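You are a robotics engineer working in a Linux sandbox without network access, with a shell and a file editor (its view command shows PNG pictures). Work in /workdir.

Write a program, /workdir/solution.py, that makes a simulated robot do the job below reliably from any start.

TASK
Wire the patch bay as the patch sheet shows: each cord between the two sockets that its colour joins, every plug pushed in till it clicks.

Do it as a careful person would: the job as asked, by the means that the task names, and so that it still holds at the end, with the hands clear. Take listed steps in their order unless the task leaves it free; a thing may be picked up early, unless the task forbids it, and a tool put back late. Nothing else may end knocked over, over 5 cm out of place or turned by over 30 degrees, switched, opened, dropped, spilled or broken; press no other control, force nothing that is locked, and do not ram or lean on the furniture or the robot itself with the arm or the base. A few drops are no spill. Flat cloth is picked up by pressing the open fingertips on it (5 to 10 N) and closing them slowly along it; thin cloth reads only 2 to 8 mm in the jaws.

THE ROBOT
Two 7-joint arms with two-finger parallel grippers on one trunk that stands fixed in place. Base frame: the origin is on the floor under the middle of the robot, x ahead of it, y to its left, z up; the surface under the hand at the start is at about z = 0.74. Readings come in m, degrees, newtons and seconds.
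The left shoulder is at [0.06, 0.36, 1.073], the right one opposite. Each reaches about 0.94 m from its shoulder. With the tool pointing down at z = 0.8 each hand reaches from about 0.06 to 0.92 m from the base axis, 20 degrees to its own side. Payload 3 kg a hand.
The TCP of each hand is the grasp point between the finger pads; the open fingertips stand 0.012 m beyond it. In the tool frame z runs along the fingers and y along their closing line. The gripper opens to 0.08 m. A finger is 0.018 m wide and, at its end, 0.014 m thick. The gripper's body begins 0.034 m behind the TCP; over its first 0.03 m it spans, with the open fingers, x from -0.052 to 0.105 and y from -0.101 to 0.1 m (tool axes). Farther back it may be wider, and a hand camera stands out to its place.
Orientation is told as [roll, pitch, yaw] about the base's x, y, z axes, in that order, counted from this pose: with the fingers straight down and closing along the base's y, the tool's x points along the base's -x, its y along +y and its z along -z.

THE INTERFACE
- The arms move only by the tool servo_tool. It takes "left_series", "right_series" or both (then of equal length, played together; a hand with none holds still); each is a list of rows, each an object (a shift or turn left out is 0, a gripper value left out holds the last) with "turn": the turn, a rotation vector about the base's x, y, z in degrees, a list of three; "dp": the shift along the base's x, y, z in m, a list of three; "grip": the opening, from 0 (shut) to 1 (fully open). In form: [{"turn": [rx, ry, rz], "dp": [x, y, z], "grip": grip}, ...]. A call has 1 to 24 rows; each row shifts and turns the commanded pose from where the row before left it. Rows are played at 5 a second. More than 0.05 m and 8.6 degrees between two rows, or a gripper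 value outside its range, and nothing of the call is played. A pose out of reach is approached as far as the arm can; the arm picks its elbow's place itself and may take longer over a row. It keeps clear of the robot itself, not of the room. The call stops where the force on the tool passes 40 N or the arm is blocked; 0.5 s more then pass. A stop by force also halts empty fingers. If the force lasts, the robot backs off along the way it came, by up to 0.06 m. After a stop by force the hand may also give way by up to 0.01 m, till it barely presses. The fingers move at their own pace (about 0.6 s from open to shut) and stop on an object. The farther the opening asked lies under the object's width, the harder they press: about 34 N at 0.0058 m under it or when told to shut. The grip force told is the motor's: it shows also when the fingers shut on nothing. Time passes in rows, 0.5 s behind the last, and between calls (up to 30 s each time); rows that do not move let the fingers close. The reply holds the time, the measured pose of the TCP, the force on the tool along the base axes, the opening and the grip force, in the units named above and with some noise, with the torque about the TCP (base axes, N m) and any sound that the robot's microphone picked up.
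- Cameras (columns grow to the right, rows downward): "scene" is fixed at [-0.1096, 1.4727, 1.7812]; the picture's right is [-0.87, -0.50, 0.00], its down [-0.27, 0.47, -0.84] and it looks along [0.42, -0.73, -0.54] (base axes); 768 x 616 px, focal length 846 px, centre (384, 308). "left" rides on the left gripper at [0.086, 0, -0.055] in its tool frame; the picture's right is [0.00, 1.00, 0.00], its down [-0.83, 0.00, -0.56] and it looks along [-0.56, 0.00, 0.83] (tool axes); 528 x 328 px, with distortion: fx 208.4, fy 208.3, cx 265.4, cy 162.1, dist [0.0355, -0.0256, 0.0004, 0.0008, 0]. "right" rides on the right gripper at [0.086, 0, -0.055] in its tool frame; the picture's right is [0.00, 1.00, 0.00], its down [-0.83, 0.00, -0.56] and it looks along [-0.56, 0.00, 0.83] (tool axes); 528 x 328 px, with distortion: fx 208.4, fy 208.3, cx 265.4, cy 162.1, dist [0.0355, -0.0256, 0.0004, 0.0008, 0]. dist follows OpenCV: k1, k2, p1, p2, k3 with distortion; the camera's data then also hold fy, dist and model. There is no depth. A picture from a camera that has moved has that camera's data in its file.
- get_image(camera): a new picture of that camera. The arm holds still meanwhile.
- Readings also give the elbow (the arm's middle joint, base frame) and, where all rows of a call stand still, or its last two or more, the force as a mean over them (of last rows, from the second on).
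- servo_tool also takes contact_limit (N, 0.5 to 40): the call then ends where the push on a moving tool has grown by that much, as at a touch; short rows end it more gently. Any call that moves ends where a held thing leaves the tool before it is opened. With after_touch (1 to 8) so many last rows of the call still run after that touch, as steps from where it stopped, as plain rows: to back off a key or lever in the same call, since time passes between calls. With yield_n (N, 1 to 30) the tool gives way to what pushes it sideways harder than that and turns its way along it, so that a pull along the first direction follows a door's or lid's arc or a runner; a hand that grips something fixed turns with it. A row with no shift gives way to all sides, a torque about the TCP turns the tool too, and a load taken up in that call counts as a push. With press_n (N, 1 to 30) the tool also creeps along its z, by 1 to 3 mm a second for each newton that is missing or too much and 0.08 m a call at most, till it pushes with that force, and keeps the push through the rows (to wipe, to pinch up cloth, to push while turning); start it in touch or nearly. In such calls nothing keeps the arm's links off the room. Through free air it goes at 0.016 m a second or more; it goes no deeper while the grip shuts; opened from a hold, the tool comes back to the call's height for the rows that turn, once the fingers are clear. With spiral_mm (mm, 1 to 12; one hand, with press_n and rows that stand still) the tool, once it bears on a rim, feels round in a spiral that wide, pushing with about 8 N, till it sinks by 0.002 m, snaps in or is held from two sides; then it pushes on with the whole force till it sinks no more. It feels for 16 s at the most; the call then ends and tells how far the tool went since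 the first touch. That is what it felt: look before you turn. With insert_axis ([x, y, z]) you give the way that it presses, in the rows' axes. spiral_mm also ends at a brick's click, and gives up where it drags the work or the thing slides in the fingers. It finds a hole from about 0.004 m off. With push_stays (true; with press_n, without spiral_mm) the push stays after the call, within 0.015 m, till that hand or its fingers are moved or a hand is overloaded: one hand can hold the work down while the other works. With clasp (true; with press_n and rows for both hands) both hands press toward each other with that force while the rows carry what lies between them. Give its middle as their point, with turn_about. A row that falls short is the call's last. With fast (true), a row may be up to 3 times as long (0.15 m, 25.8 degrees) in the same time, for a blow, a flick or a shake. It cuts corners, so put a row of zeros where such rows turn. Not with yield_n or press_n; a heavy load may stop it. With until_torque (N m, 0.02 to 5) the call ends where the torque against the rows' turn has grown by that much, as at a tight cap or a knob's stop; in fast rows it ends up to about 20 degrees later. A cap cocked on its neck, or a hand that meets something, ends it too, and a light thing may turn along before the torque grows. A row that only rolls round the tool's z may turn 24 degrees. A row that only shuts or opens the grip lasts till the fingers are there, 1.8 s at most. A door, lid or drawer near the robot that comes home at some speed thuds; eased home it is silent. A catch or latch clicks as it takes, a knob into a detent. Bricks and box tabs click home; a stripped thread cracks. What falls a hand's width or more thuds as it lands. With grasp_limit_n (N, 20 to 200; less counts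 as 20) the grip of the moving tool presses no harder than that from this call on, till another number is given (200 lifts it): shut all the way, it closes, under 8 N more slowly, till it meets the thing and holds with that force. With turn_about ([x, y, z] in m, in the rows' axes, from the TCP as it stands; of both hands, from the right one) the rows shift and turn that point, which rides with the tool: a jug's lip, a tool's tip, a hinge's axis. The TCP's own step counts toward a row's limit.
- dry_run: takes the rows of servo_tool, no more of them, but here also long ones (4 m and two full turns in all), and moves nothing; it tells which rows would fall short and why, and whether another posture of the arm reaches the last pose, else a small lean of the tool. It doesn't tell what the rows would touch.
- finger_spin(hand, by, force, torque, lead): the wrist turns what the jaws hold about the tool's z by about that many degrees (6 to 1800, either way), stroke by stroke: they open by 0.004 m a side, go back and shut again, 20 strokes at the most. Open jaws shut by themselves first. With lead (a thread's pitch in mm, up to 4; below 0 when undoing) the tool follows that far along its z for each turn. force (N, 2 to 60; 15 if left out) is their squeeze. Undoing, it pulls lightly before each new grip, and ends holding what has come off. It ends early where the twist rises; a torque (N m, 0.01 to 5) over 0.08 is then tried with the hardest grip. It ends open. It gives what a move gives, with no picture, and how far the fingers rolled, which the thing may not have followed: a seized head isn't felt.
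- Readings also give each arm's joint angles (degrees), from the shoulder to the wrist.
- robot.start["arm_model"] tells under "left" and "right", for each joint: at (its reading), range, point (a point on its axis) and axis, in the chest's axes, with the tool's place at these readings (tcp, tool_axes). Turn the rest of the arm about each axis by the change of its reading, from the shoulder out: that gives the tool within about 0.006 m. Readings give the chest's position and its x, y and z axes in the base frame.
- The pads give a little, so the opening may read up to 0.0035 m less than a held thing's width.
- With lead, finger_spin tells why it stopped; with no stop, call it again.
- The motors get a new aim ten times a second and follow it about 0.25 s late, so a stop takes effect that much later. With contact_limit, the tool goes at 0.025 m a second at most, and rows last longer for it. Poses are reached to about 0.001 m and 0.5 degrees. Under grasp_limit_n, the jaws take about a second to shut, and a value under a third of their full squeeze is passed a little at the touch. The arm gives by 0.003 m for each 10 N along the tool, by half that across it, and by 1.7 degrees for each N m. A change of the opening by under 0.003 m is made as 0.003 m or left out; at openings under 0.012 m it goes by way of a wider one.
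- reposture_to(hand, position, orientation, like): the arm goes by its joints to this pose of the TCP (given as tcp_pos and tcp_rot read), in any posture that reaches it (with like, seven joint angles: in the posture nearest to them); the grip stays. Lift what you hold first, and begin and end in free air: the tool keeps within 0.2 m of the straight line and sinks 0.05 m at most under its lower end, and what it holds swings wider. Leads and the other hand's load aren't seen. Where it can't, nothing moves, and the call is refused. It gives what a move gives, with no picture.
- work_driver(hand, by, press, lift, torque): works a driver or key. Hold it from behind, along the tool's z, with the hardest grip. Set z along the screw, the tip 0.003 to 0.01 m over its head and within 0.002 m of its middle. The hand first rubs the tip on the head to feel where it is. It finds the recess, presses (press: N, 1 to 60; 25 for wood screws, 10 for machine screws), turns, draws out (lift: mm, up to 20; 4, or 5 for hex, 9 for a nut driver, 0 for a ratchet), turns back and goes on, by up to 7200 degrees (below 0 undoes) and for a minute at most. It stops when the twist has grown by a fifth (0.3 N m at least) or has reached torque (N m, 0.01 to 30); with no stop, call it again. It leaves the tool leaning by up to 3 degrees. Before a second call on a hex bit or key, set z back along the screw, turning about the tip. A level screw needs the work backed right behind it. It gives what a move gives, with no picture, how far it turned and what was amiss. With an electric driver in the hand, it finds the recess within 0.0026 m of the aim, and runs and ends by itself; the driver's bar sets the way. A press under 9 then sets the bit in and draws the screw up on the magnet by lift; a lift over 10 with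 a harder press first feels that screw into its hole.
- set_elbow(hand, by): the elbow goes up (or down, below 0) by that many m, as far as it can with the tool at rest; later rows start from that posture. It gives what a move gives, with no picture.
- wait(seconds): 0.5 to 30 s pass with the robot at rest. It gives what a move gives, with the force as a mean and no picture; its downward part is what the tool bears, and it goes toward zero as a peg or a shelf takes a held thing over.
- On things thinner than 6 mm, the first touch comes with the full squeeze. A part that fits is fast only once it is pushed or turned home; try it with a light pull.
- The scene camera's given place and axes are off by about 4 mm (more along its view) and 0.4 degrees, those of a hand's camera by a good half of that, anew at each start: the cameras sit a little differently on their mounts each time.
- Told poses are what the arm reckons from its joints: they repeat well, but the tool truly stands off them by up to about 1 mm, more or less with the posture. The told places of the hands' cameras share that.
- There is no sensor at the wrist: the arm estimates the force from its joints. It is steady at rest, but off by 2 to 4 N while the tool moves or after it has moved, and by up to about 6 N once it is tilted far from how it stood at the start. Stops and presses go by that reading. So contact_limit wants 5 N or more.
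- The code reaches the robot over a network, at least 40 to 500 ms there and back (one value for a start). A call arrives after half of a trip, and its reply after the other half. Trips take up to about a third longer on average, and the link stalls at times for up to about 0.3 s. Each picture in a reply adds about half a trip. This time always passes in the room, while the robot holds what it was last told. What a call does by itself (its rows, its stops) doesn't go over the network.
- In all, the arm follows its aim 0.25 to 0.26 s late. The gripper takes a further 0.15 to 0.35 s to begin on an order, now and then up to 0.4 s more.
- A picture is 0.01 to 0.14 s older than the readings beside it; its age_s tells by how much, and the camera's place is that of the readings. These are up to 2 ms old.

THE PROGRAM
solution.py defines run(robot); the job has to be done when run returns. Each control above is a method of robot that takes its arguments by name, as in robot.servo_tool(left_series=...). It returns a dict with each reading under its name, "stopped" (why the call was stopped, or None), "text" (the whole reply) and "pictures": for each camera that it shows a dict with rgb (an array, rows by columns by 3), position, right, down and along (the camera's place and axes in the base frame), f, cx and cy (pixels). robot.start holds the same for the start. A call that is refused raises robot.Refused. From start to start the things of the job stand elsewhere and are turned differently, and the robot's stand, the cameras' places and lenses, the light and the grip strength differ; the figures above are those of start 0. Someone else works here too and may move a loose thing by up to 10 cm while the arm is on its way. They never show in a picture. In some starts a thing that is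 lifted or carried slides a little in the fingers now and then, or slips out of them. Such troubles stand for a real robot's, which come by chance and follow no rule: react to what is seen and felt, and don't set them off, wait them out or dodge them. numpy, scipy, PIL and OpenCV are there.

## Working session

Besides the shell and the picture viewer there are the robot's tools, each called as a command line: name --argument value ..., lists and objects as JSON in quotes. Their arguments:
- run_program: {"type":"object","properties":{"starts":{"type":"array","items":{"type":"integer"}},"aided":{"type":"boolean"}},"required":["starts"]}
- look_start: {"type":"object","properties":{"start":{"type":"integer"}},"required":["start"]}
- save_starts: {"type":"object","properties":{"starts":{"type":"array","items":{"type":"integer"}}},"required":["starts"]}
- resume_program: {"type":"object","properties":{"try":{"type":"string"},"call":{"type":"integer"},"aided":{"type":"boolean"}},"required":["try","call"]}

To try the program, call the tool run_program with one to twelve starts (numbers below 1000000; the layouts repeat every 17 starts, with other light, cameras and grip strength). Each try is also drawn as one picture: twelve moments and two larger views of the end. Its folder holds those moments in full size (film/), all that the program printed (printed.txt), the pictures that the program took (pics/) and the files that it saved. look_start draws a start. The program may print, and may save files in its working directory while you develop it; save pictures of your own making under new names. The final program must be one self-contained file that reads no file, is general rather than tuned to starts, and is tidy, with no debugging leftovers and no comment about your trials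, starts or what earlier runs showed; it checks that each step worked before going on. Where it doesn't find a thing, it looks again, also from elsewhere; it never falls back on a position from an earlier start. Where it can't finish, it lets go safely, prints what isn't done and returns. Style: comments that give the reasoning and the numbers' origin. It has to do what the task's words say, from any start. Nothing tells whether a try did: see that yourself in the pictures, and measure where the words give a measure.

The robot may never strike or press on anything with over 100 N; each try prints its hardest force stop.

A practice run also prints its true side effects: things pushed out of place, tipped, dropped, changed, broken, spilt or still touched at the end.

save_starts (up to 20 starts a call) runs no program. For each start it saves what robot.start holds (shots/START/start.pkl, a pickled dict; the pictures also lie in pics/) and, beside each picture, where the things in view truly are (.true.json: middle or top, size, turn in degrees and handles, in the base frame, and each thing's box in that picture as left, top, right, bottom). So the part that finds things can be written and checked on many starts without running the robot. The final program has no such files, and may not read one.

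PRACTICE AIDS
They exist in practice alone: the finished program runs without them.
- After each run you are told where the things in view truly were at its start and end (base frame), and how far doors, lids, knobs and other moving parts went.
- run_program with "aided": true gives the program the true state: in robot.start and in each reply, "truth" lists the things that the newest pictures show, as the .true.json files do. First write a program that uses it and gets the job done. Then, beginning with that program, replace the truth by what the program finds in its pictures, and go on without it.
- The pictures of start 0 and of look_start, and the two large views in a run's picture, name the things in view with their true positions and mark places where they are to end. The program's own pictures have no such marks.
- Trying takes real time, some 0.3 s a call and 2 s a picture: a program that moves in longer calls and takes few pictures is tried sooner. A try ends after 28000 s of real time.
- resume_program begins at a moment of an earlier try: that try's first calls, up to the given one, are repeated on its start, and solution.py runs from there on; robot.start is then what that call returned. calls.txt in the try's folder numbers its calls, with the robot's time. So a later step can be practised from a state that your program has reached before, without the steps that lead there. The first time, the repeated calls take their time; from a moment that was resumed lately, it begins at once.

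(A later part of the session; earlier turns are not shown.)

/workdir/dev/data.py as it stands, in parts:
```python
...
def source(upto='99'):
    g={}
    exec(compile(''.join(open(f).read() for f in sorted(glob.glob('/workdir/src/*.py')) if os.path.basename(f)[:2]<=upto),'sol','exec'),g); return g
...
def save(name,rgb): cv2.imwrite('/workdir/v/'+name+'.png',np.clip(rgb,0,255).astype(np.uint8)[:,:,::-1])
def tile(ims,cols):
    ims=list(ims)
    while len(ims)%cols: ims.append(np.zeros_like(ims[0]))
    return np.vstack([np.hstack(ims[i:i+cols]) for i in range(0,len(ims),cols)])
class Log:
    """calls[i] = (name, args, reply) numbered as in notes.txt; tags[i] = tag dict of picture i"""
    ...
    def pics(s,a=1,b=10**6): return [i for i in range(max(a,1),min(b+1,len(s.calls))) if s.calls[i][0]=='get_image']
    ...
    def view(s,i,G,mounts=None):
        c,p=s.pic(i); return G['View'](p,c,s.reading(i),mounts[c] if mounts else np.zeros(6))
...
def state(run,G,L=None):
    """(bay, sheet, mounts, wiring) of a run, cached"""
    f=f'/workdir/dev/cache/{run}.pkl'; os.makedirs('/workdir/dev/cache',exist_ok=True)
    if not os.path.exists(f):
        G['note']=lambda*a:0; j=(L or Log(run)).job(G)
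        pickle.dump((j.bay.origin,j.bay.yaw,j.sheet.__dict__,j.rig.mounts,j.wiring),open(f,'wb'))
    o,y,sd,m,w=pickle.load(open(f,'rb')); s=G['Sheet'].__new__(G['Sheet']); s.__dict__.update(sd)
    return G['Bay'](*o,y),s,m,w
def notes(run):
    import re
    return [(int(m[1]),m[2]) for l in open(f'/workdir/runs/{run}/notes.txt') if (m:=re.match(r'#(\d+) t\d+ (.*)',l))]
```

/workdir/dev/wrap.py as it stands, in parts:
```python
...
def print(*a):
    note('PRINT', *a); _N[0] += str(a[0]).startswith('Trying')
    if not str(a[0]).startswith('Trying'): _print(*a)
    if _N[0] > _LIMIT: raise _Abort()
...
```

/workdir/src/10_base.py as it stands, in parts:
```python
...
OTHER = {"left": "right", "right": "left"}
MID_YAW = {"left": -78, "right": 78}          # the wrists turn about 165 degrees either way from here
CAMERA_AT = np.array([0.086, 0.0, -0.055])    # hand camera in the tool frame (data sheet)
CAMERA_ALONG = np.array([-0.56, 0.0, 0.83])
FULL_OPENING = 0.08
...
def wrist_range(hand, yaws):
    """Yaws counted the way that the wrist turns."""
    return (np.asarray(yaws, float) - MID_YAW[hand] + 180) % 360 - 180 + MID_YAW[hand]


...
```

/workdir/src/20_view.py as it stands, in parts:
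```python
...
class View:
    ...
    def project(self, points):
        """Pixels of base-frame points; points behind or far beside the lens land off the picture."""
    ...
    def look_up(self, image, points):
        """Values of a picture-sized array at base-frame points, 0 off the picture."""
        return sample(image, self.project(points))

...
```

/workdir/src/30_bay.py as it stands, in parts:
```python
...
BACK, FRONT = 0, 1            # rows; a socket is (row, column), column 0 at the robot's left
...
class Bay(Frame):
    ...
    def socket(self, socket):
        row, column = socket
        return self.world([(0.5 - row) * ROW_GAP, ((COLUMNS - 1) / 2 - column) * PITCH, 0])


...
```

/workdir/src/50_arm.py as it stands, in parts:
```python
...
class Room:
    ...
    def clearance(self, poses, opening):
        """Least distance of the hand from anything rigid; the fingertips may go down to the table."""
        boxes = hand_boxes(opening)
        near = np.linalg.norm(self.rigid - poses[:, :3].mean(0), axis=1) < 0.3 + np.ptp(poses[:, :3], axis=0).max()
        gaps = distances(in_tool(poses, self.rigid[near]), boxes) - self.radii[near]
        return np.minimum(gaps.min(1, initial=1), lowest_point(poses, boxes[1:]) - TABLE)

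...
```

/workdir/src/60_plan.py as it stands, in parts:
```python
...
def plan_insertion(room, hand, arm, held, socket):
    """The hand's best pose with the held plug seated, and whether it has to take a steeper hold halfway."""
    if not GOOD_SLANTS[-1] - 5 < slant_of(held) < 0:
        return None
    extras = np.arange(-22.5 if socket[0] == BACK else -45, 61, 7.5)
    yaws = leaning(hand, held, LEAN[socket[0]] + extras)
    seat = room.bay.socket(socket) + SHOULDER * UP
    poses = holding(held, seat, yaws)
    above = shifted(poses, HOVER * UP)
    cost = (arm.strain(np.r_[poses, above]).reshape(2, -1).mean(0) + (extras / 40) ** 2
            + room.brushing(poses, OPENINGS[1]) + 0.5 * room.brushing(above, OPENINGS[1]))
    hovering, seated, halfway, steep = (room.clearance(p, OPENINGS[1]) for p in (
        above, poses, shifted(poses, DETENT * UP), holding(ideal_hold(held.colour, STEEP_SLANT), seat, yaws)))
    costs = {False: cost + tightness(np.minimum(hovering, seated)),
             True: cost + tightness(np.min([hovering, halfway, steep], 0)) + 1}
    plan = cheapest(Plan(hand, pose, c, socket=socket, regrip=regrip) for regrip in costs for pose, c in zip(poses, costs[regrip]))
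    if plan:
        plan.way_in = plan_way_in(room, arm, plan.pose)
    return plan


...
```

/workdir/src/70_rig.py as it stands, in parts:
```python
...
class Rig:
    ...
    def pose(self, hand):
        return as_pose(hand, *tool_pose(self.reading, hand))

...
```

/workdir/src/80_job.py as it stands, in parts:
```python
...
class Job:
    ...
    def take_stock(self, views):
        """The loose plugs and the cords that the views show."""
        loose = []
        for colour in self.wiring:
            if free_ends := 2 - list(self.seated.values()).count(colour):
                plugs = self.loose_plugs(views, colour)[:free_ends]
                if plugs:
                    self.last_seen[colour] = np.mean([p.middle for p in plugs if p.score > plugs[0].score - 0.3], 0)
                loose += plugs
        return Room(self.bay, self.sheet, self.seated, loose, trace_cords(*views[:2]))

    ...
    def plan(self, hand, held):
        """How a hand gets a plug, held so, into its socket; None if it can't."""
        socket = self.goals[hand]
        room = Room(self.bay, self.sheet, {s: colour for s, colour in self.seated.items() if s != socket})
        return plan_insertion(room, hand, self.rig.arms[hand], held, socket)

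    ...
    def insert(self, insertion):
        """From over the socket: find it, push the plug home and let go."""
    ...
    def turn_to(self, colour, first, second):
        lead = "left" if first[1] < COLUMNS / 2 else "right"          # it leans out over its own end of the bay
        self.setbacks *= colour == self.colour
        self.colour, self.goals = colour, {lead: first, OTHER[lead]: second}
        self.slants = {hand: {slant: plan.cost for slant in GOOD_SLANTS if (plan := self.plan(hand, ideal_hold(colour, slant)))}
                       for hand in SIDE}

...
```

View /workdir/v/m78.png

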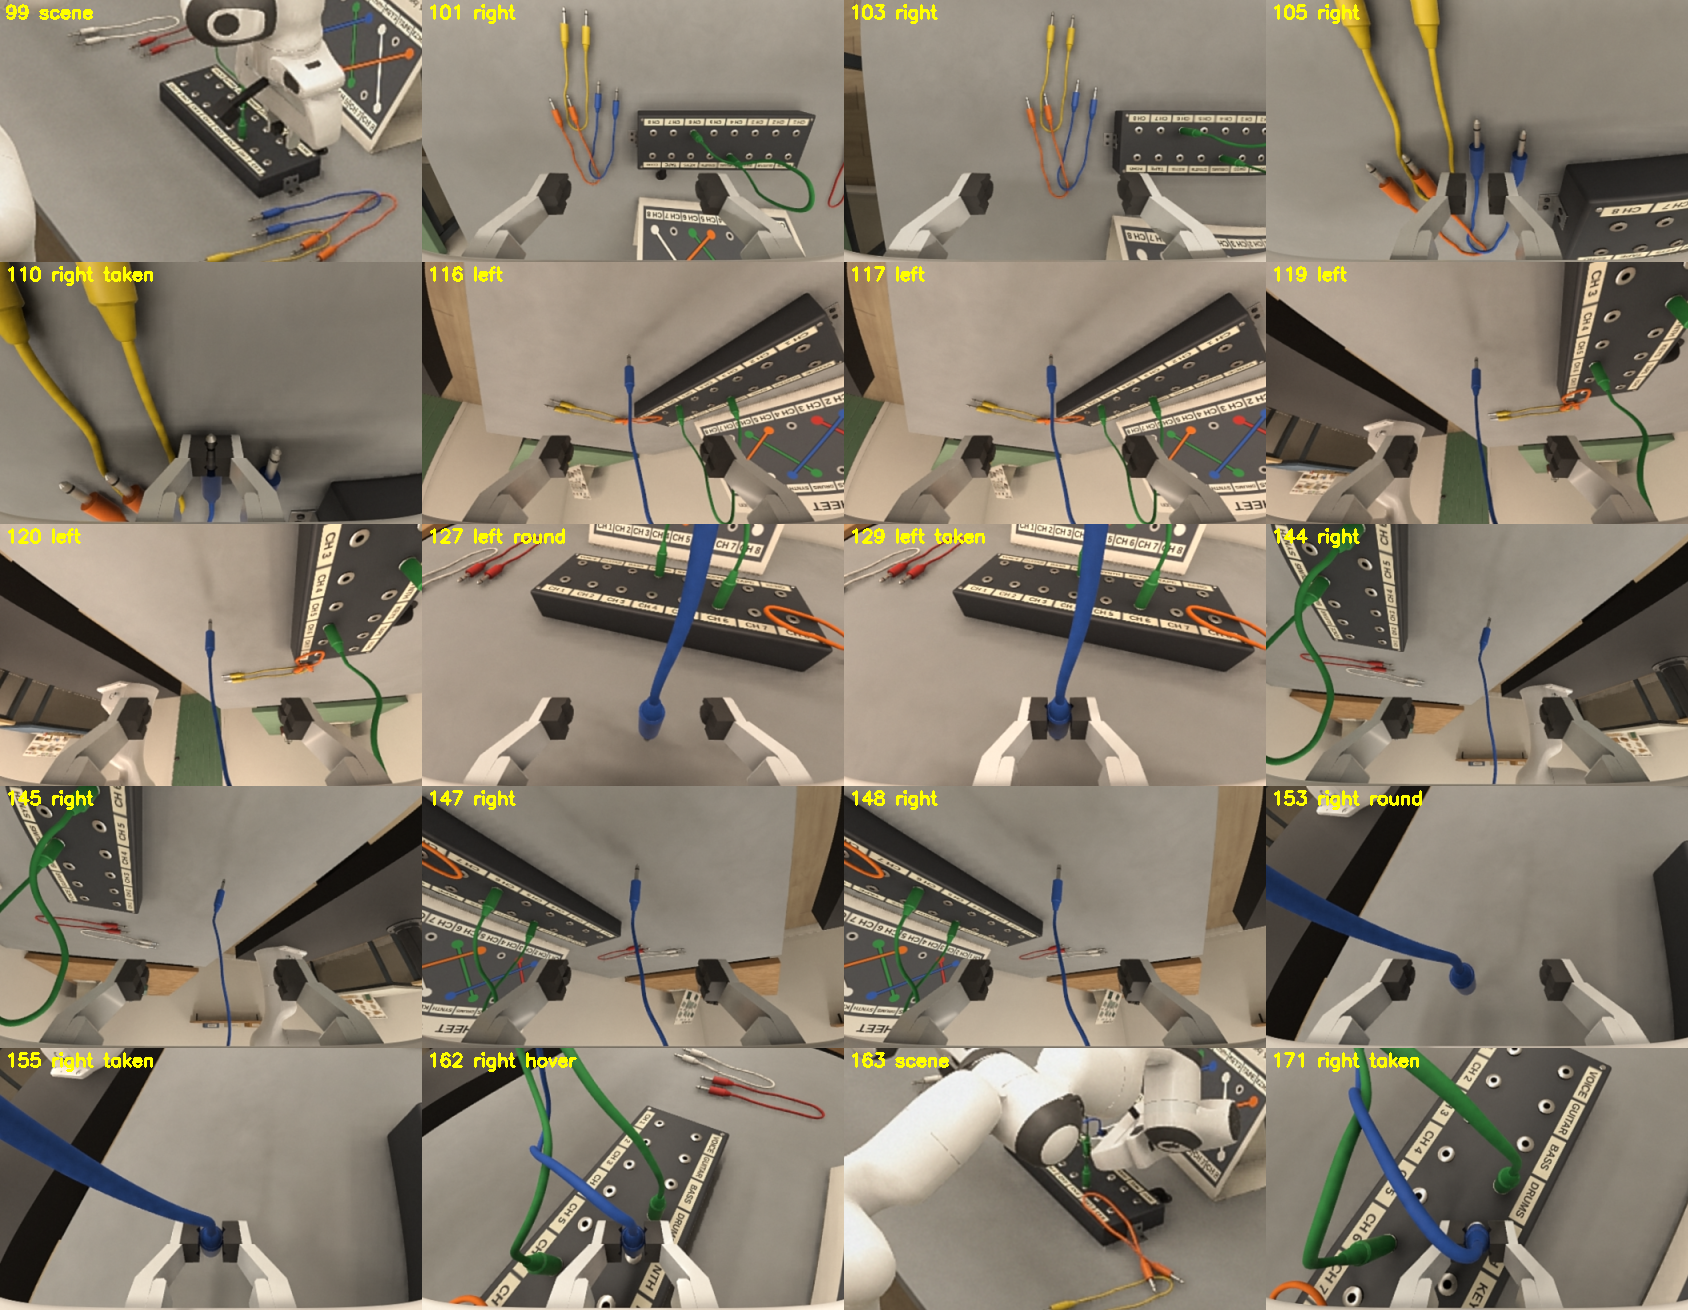

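View /workdir/v/m.png

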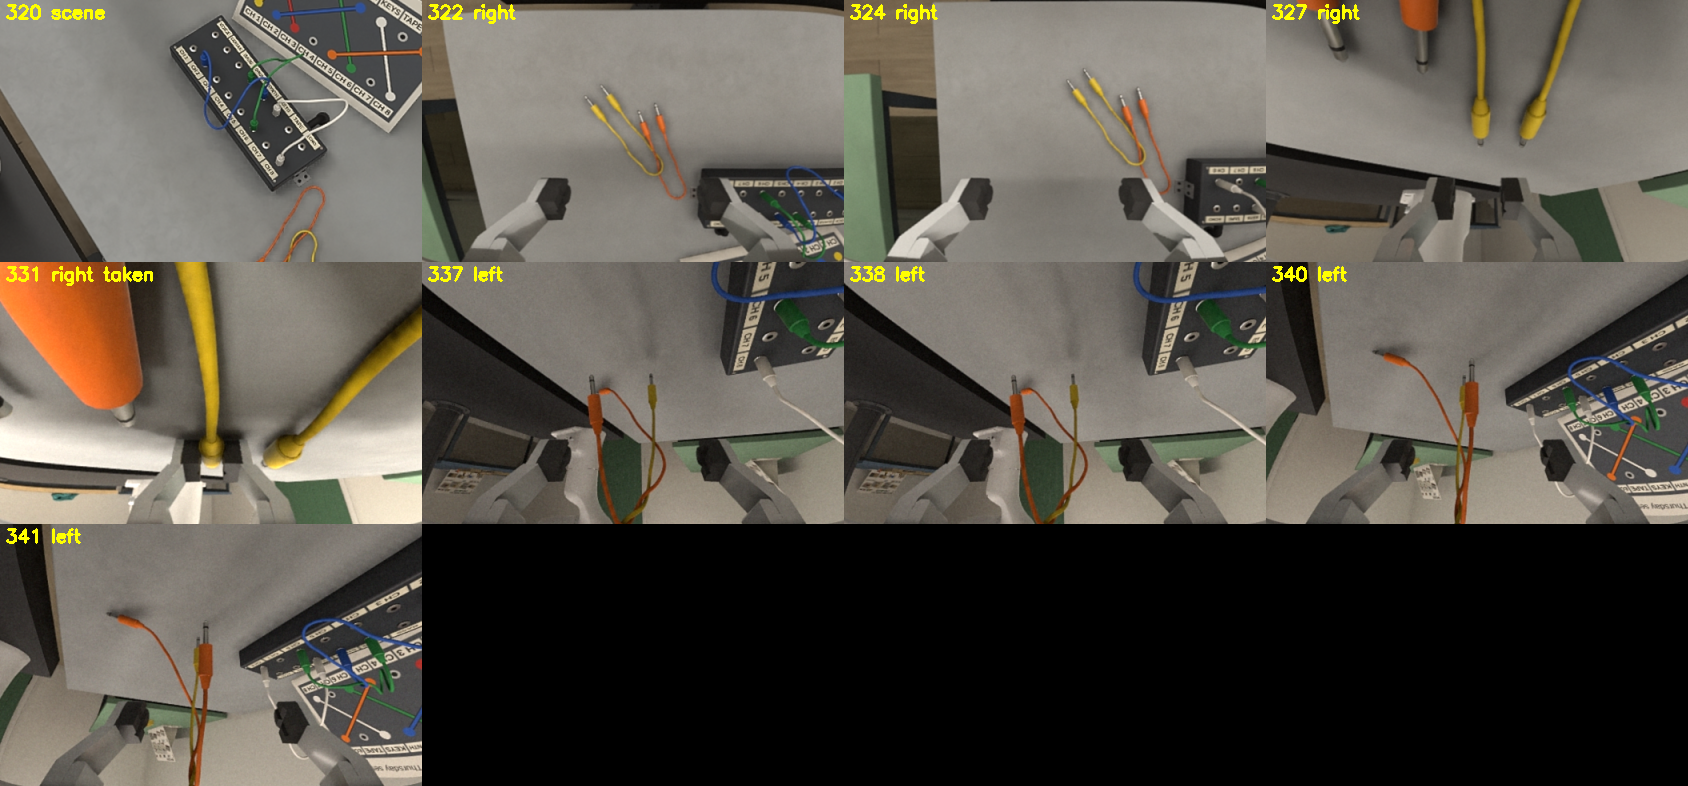

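```bash
cd /workdir && cat dev/ptest.py; ls runs | grep -E "^02[134]" | tr '\n' ' '; cat > /tmp/cross.py <<'E'
import sys; sys.path.insert(0,'/workdir/dev')
from data import *
import re
G=source('40')
ims=[]
for run in sorted(os.path.basename(d) for d in glob.glob('/workdir/runs/02[134]_*')):
    s=int(run.split('start')[1]); L=None
    for n,t in notes(run):
        m=re.match(r'pick (\w+) \((.*?)\) \[(.*?)\]',t)
        if not m: continue
        print(run,s%17,n,m[1],m[3])
E
python /tmp/cross.py | awk '{print $2}' | sort -n | uniq -c | tr '\n' ';'
```

```text
# ptest.py [-v] run[:colour] ... : replay the planning of the logged picks
from data import *
G=source(); G['note']=lambda*a:0
args=sys.argv[1:]; verbose='-v' in args; args=[a for a in args if a!='-v']
for a in args:
    run,_,only=a.partition(':'); L=Log(run); bay,sheet,mounts,wiring=state(run,G,L)
    class R:
        start=L.calls[0][2]; Refused=KeyError
    j=G['Job'](R()); j.bay,j.sheet,j.wiring=bay,sheet,wiring; j.rig.mounts=mounts; last=None
    for i,t in notes(run):
        w=t.split()
        if w[0]=='plan': last=((int(w[2][1]),int(w[3][0])),w[1])
        if t.endswith('snap') and last: j.seated[last[0]]=last[1]
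        if w[0]=='pick' and only in ('',w[1]):
            c=w[1]; j.seated={s:k for s,k in j.seated.items() if k!=c}
            views=[L.view(k,G,mounts) for k in L.pics(1,i)[-2:]]
            for v in views: G['add_evidence'](v,bay,sheet)
            j.turn_to(*[o for o in G['working_order'](wiring) if o[0]==c][0])
            room=j.take_stock(views); plugs=[p for p in room.loose if p.colour==c and p.score>0.52]
            gs=[g for p in plugs for h in G['SIDE'] for pin in (None,*G['PINCHES']) for g in G['plan_grasps'](room,h,j.rig.arms[h],p,pin)]
            for g in gs: g.cost+=0.5*j.slants[g.hand].get(g.slant,12)
            gs.sort(key=lambda g:g.cost)
            f=lambda g:'%s %s sl %d op %.3f pinch %s shared %d cost %.1f ang %s'%(g.plug.middle.round(3),g.hand,g.slant,g.opening,g.pinch and round(g.pinch,3),g.shared,g.cost,g.pose[3:].round().astype(int))
            old=t.split(']')[1].split()[0],t.split(']')[2].split()
            same=gs and gs[0].hand==old[0] and gs[0].slant==int(old[1][0]) and abs(gs[0].cost-float(old[1][2]))<0.7
            if verbose or not same:
                print(run,i,t[:150]); 
                for g in gs[:6 if verbose else 1]: print('      ',[round(p.score,2) for p in plugs],f(g))
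            if only and '-1' in os.environ: break
021_start41 021_start42 021_start43 021_start44 021_start45 021_start46 021_start47 021_start48 021_start49 021_start50 021_start51 021_start54 023_start52 023_start53 023_start55 023_start56 023_start57 023_start58 023_start59 023_start61 023_start63 023_start64 023_start65 023_start66 024_start60 024_start62 024_start67 024_start68 024_start71 024_start75 024_start78 024_start81 024_start82 024_start92 024_start95 024_start98      12 0;      6 1;      6 2;     12 3;      6 4;      6 5;      6 6;     20 7;     12 8;     18 9;     38 10;     12 11;     12 12;     21 13;     17 14;     13 15;     12 16;
```

```bash
cd /workdir && cat > /tmp/lay.py <<'E'
import sys; sys.path.insert(0,'/workdir/dev')
from data import *
G=source('40')
runs={}
for run in sorted(os.path.basename(d) for d in glob.glob('/workdir/runs/02[134]_*')):
    runs[int(run.split('start')[1])%17]=run
ims=[]
for lay in range(17):
    L=Log(runs[lay]); p=L.pics()[:4]
    # rectified top view from the four side pictures
    X,Y=np.meshgrid(np.arange(0.92,0.28,-0.002),np.arange(0.6,-0.6,-0.002),indexing='ij'); P=np.stack([X,Y,X*0+.745],-1)
    out=np.zeros((*X.shape,3)); w=np.full(X.shape,9.)
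    for i in p:
        v=L.view(i,G); rgb=v.rgb*(140/np.percentile(v.rgb,60)); d=np.linalg.norm((P-v.place)[...,:2],axis=2)+5*(v.look_up(v.free,P)<.9)
        m=d<w; out[m]=v.look_up(np.float32(rgb),P)[m]; w=np.minimum(w,d)
    out=np.clip(out,0,255).astype(np.uint8); cv2.putText(out,str(lay),(5,25),0,0.9,(255,0,255),2); ims.append(out)
save('m',tile(ims,3))
E
python /tmp/lay.py
```

```text
(no output)
```

View /workdir/v/m.png

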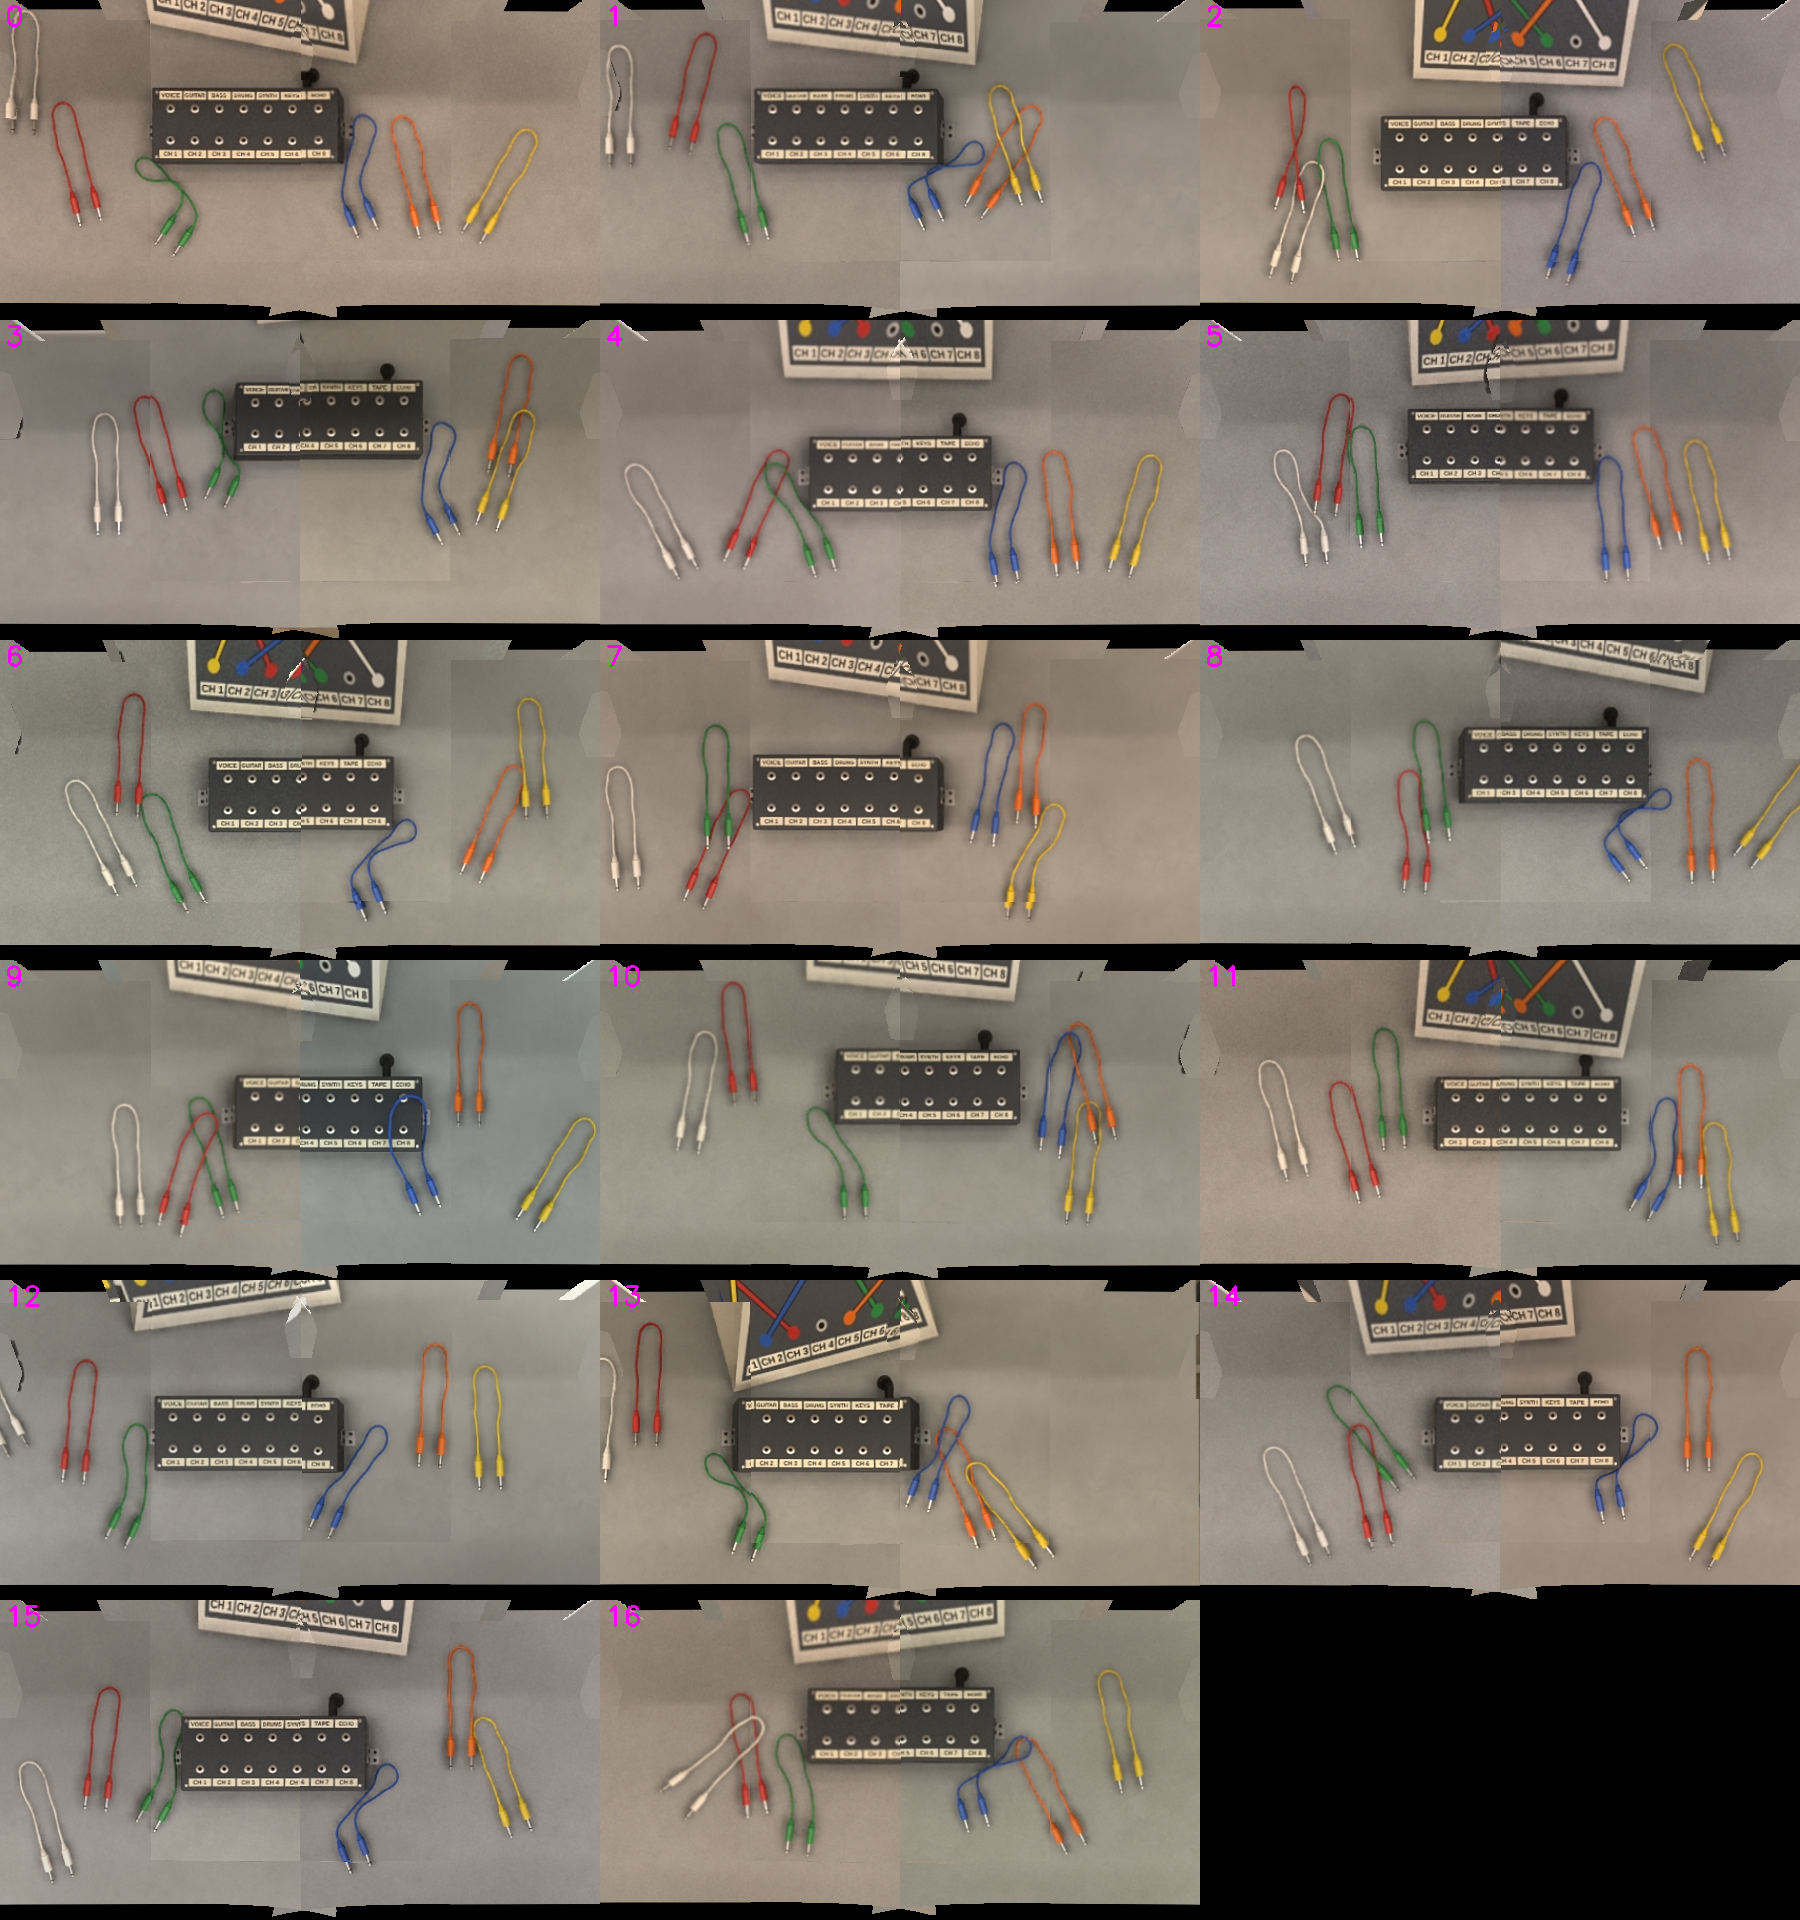

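```bash
cd /workdir && python - <<'E'
import re
p='src/10_base.py'; s=open(p).read()
s=s.replace('''MID_YAW = {"left": -78, "right": 78}          # the wrists turn about 165 degrees either way from here
''','''MID_YAW = {"left": -78, "right": 78}          # the wrists turn about 165 degrees either way from here
YAW_SEAM = {"left": 120, "right": 240}        # out of their reach: there the count of the yaw jumps by a full turn
''')
s=s.replace('''    return (np.asarray(yaws, float) - MID_YAW[hand] + 180) % 360 - 180 + MID_YAW[hand]
''','''    return YAW_SEAM[hand] - (YAW_SEAM[hand] - np.asarray(yaws, float)) % 360
''')
open(p,'w').write(s)
p='src/60_plan.py'; s=open(p).read()
s=s.replace("np.arange(-22.5 if socket[0] == BACK else -45, 61, 7.5)","np.arange(-30 if socket[0] == BACK else -45, 61, 7.5)")
open(p,'w').write(s)
E
cat > /tmp/r2.py <<'E'
import sys; sys.path.insert(0,'/workdir/dev')
from data import *
G=source(); G['note']=lambda*a:0
for run in sys.argv[1:]:
    L=Log(run); bay,sheet,mounts,wiring=state(run,G,L)
    class R:
        start=L.calls[0][2]; Refused=KeyError
    j=G['Job'](R()); j.bay,j.sheet,j.wiring=bay,sheet,wiring
    print(run,bay.origin,bay.yaw,sheet.origin,sheet.__dict__.get('yaw'))
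    for c,a,b in G['working_order'](wiring):
        j.turn_to(c,a,b)
        for h,s in j.goals.items():
            if s[0]!=0: continue
            out=[]
            for sl in G['GOOD_SLANTS']:
                p=j.plan(h,G['ideal_hold'](c,sl))
                if p:
                    room=G['Room'](bay,sheet,j.seated)
                    out.append('%d: yaw %.0f cost %.1f rg %d clr %.1f/%.1f in %s'%(sl,p.pose[3],p.cost,p.regrip,1e3*room.clearance(G['shifted'](p.pose,G['HOVER']*G['UP'])[None],.021)[0],1e3*room.clearance(p.pose[None],.021)[0],(p.way_in-p.pose)[:2].round(2)))
            print('  ',c,h,s,out)
        j.seated[a]=j.seated[b]=c
E
python /tmp/r2.py 024_start98 024_start81 023_start64; cat src/35_sheet.py | head -50
```

```text
024_start98 [0.6092 0.1507 0.7881] -0.0859287607120099 [0.8197 0.1487 0.8635] 15.101258576437314
   green left (0, 3) ['-58: yaw 90 cost 1.3 rg 0 clr 36.3/7.3 in [0.   0.04]', '-66: yaw 90 cost 2.4 rg 1 clr 30.6/0.0 in [0.   0.04]']
   blue right (0, 4) ['-58: yaw -60 cost 1.4 rg 0 clr 27.1/5.8 in [ 0.   -0.12]', '-66: yaw -60 cost 2.2 rg 1 clr 27.2/0.0 in [ 0.   -0.12]']
   white right (0, 5) ['-58: yaw -75 cost 1.3 rg 0 clr 25.7/6.0 in [ 0.   -0.08]', '-66: yaw -68 cost 2.1 rg 1 clr 26.3/0.0 in [ 0.   -0.08]']
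   yellow left (0, 1) ['-58: yaw 105 cost 2.3 rg 0 clr 21.4/5.7 in [-0.03  0.1 ]', '-66: yaw 105 cost 3.1 rg 1 clr 20.0/0.0 in [-0.03  0.1 ]']
   red left (0, 0) ['-58: yaw 105 cost 1.7 rg 0 clr 21.4/8.5 in [-0.03  0.1 ]', '-66: yaw 105 cost 1.5 rg 0 clr 20.0/9.7 in [-0.03  0.1 ]', '-74: yaw 105 cost 1.5 rg 0 clr 17.9/10.3 in [-0.03  0.1 ]']
   orange right (0, 7) ['-58: yaw -68 cost 0.3 rg 0 clr 26.8/13.0 in [ 0.   -0.08]', '-66: yaw -68 cost 0.4 rg 0 clr 26.3/14.0 in [ 0.   -0.08]', '-74: yaw -75 cost 0.5 rg 0 clr 24.9/15.2 in [ 0.   -0.08]']
024_start81 [0.6093 0.1494 0.7874] -0.03410047993571845 [0.8197 0.1473 0.8617] 15.04967795090188
   green left (0, 3) ['-58: yaw 90 cost 1.3 rg 0 clr 36.8/7.3 in [0.   0.04]', '-66: yaw 90 cost 2.4 rg 1 clr 31.4/0.0 in [0.   0.04]']
   blue right (0, 4) ['-58: yaw -60 cost 1.4 rg 0 clr 27.1/5.8 in [ 0.   -0.12]', '-66: yaw -60 cost 2.2 rg 1 clr 27.2/0.0 in [ 0.   -0.12]']
   white right (0, 5) ['-58: yaw -75 cost 1.3 rg 0 clr 25.7/6.0 in [ 0.   -0.08]', '-66: yaw -68 cost 2.1 rg 1 clr 26.3/0.0 in [ 0.   -0.08]']
   yellow left (0, 1) ['-58: yaw 105 cost 2.3 rg 0 clr 21.4/5.7 in [-0.03  0.1 ]', '-66: yaw 105 cost 3.0 rg 1 clr 20.0/0.0 in [-0.03  0.1 ]']
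   red left (0, 0) ['-58: yaw 105 cost 1.7 rg 0 clr 21.4/8.5 in [-0.03  0.1 ]', '-66: yaw 105 cost 1.5 rg 0 clr 20.0/9.7 in [-0.03  0.1 ]', '-74: yaw 105 cost 1.5 rg 0 clr 17.9/10.3 in [-0.03  0.1 ]']
   orange right (0, 7) ['-58: yaw -68 cost 0.3 rg 0 clr 26.8/13.0 in [ 0.   -0.08]', '-66: yaw -68 cost 0.4 rg 0 clr 26.3/14.0 in [ 0.   -0.08]', '-74: yaw -75 cost 0.5 rg 0 clr 24.9/15.2 in [ 0.   -0.08]']
023_start64 [0.6103 0.1502 0.7883] -0.09670281408458453 [0.8211 0.149  0.8638] 14.810205762905497
   green left (0, 3) ['-58: yaw 90 cost 1.3 rg 0 clr 37.2/7.3 in [0.   0.04]', '-66: yaw 90 cost 2.4 rg 1 clr 31.8/0.0 in [0.   0.04]']
   blue right (0, 4) ['-58: yaw -60 cost 1.4 rg 0 clr 27.1/5.8 in [ 0.   -0.12]', '-66: yaw -60 cost 2.2 rg 1 clr 27.2/0.0 in [ 0.   -0.12]']
   white right (0, 5) ['-58: yaw -75 cost 1.3 rg 0 clr 25.7/6.0 in [ 0.   -0.08]', '-66: yaw -68 cost 2.1 rg 1 clr 26.3/0.0 in [ 0.   -0.08]']
   yellow left (0, 1) ['-58: yaw 105 cost 2.3 rg 0 clr 21.4/5.7 in [-0.03  0.1 ]', '-66: yaw 105 cost 3.1 rg 1 clr 20.0/0.0 in [-0.03  0.1 ]']
   red left (0, 0) ['-58: yaw 105 cost 1.7 rg 0 clr 21.4/8.5 in [-0.03  0.1 ]', '-66: yaw 105 cost 1.5 rg 0 clr 20.0/9.7 in [-0.03  0.1 ]', '-74: yaw 105 cost 1.5 rg 0 clr 17.9/10.3 in [-0.03  0.1 ]']
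   orange right (0, 7) ['-58: yaw -68 cost 0.3 rg 0 clr 26.8/13.0 in [ 0.   -0.08]', '-66: yaw -68 cost 0.4 rg 0 clr 26.3/14.0 in [ 0.   -0.08]', '-74: yaw -75 cost 0.5 rg 0 clr 24.9/15.2 in [ 0.   -0.08]']


# ---------------------------------------------------------------------------
# Colours, and the patch sheet
# ---------------------------------------------------------------------------

# Hue, its tolerance (degrees) and saturation of the cords, once the picture is balanced to grey.
HUES = {"red": (2, 9, 0.62), "orange": (22, 10, 0.74), "yellow": (48, 13, 0.74),
        "green": (131, 35, 0.5), "blue": (224, 30, 0.59)}
COLOURS = [*HUES, "white"]


def balanced(view):
    """The picture divided by the table's grey: table, wall and case are all near neutral."""
    seen = view.rgb[view.free > 0][::7]
    return view.rgb / np.median(seen[seen.mean(1) > 0.5 * np.percentile(seen.mean(1), 80)], 0)


def colour_shares(rgb):
    """{colour: how much of each pixel it covers, 0 to 1} for a balanced picture; "grey" is the lack of any hue."""
    hue = cv2.cvtColor(cv2.GaussianBlur(rgb, (0, 0), 0.7), cv2.COLOR_RGB2HSV)[..., 0]
    value = rgb.max(2)
    saturation = (value - rgb.min(2)) / np.maximum(value, 0.2 + 0.5 * value)     # damps the grain in the dark
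    shares = {"grey": np.clip(3 - saturation / 0.08, 0, 1)}
    for colour, (middle, width, full) in HUES.items():
        off = np.abs((hue - middle + 180) % 360 - 180)
        shares[colour] = np.clip(3.5 - 3 * off / width, 0, 1) * np.clip((saturation / full - 0.2) / 0.6, 0, 1)
    return shares


PANEL_HALF = (0.195, 0.112)                   # the sheet's dark panel: half width, half height
DOT_PITCH, DOT_GAP = 0.048, 0.12              # the dots on it that stand for the sockets
SHEET_HALF_WIDTH, SHEET_SPAN = 0.21, (-0.14, 0.17)    # the whole sheet, from the panel's middle
SHEET_HEIGHT, SHEET_LEAN = TABLE + 0.122, 30


class Sheet(Frame):
    """The origin is the panel's middle; z runs up the leaning face and x into it."""

    def __init__(self, x, y, z, yaw, lean):
        super().__init__(x, y, z, yaw)
        self.axes = self.axes @ turn([0, 1, 0], lean)

    def dot(self, socket):
        row, column = socket
        return self.world([0, ((COLUMNS - 1) / 2 - column) * DOT_PITCH, (0.5 - row) * DOT_GAP])


def dark_quadrilaterals(view):
    """Corner pixels (upper left, upper right, lower left, lower right) of large dark shapes."""
```

```bash
cd /workdir && cat > dev/xtest.py <<'E'
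# xtest.py run:colour ... : the pictures before a pick, and the evidence of that colour
from data import *
G=source(); G['note']=lambda*a:0
ims=[]
for a in sys.argv[1:]:
    run,_,c=a.partition(':'); L=Log(run); bay,sheet,mounts,wiring=state(run,G,L)
    i,t=[(i,t) for i,t in notes(run) if t.startswith('pick '+c)][0]
    spot=np.array(t.split('[')[1].split(']')[0].split(),float)
    views=[L.view(k,G,mounts) for k in L.pics(1,i)[-2:]]
    for v in views: G['add_evidence'](v,bay,sheet)
    pts=G['trace_cords'](*views)[c]; mid=np.median(pts,0)
    for v in views:
        u,w=v.project(mid); M=np.array([[.33,0,u-70],[0,.33,w-70]])
        f=lambda im:cv2.warpAffine(im,M,(420,420),flags=cv2.WARP_INVERSE_MAP|cv2.INTER_CUBIC)
        rgb=f(np.float32(v.rgb*140/np.percentile(v.rgb,60))); e=f(v.evidence[c])
        ev=np.stack([(e>0)*120+(e>.3)*60+(e>.6)*70]*3,-1).astype(np.float32)
        q=(v.project(spot)-[u-70,w-70])/.33; cv2.circle(rgb,tuple(int(x) for x in q),14,(255,0,255),1)
        cv2.putText(rgb,a,(5,15),0,0.5,(255,255,0),1); ims+=[rgb,ev]
save('m',tile(ims,4))
E
python dev/xtest.py 024_start81:yellow 024_start98:yellow 024_start78:blue 023_start61:blue
```

```text
(no output)
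```

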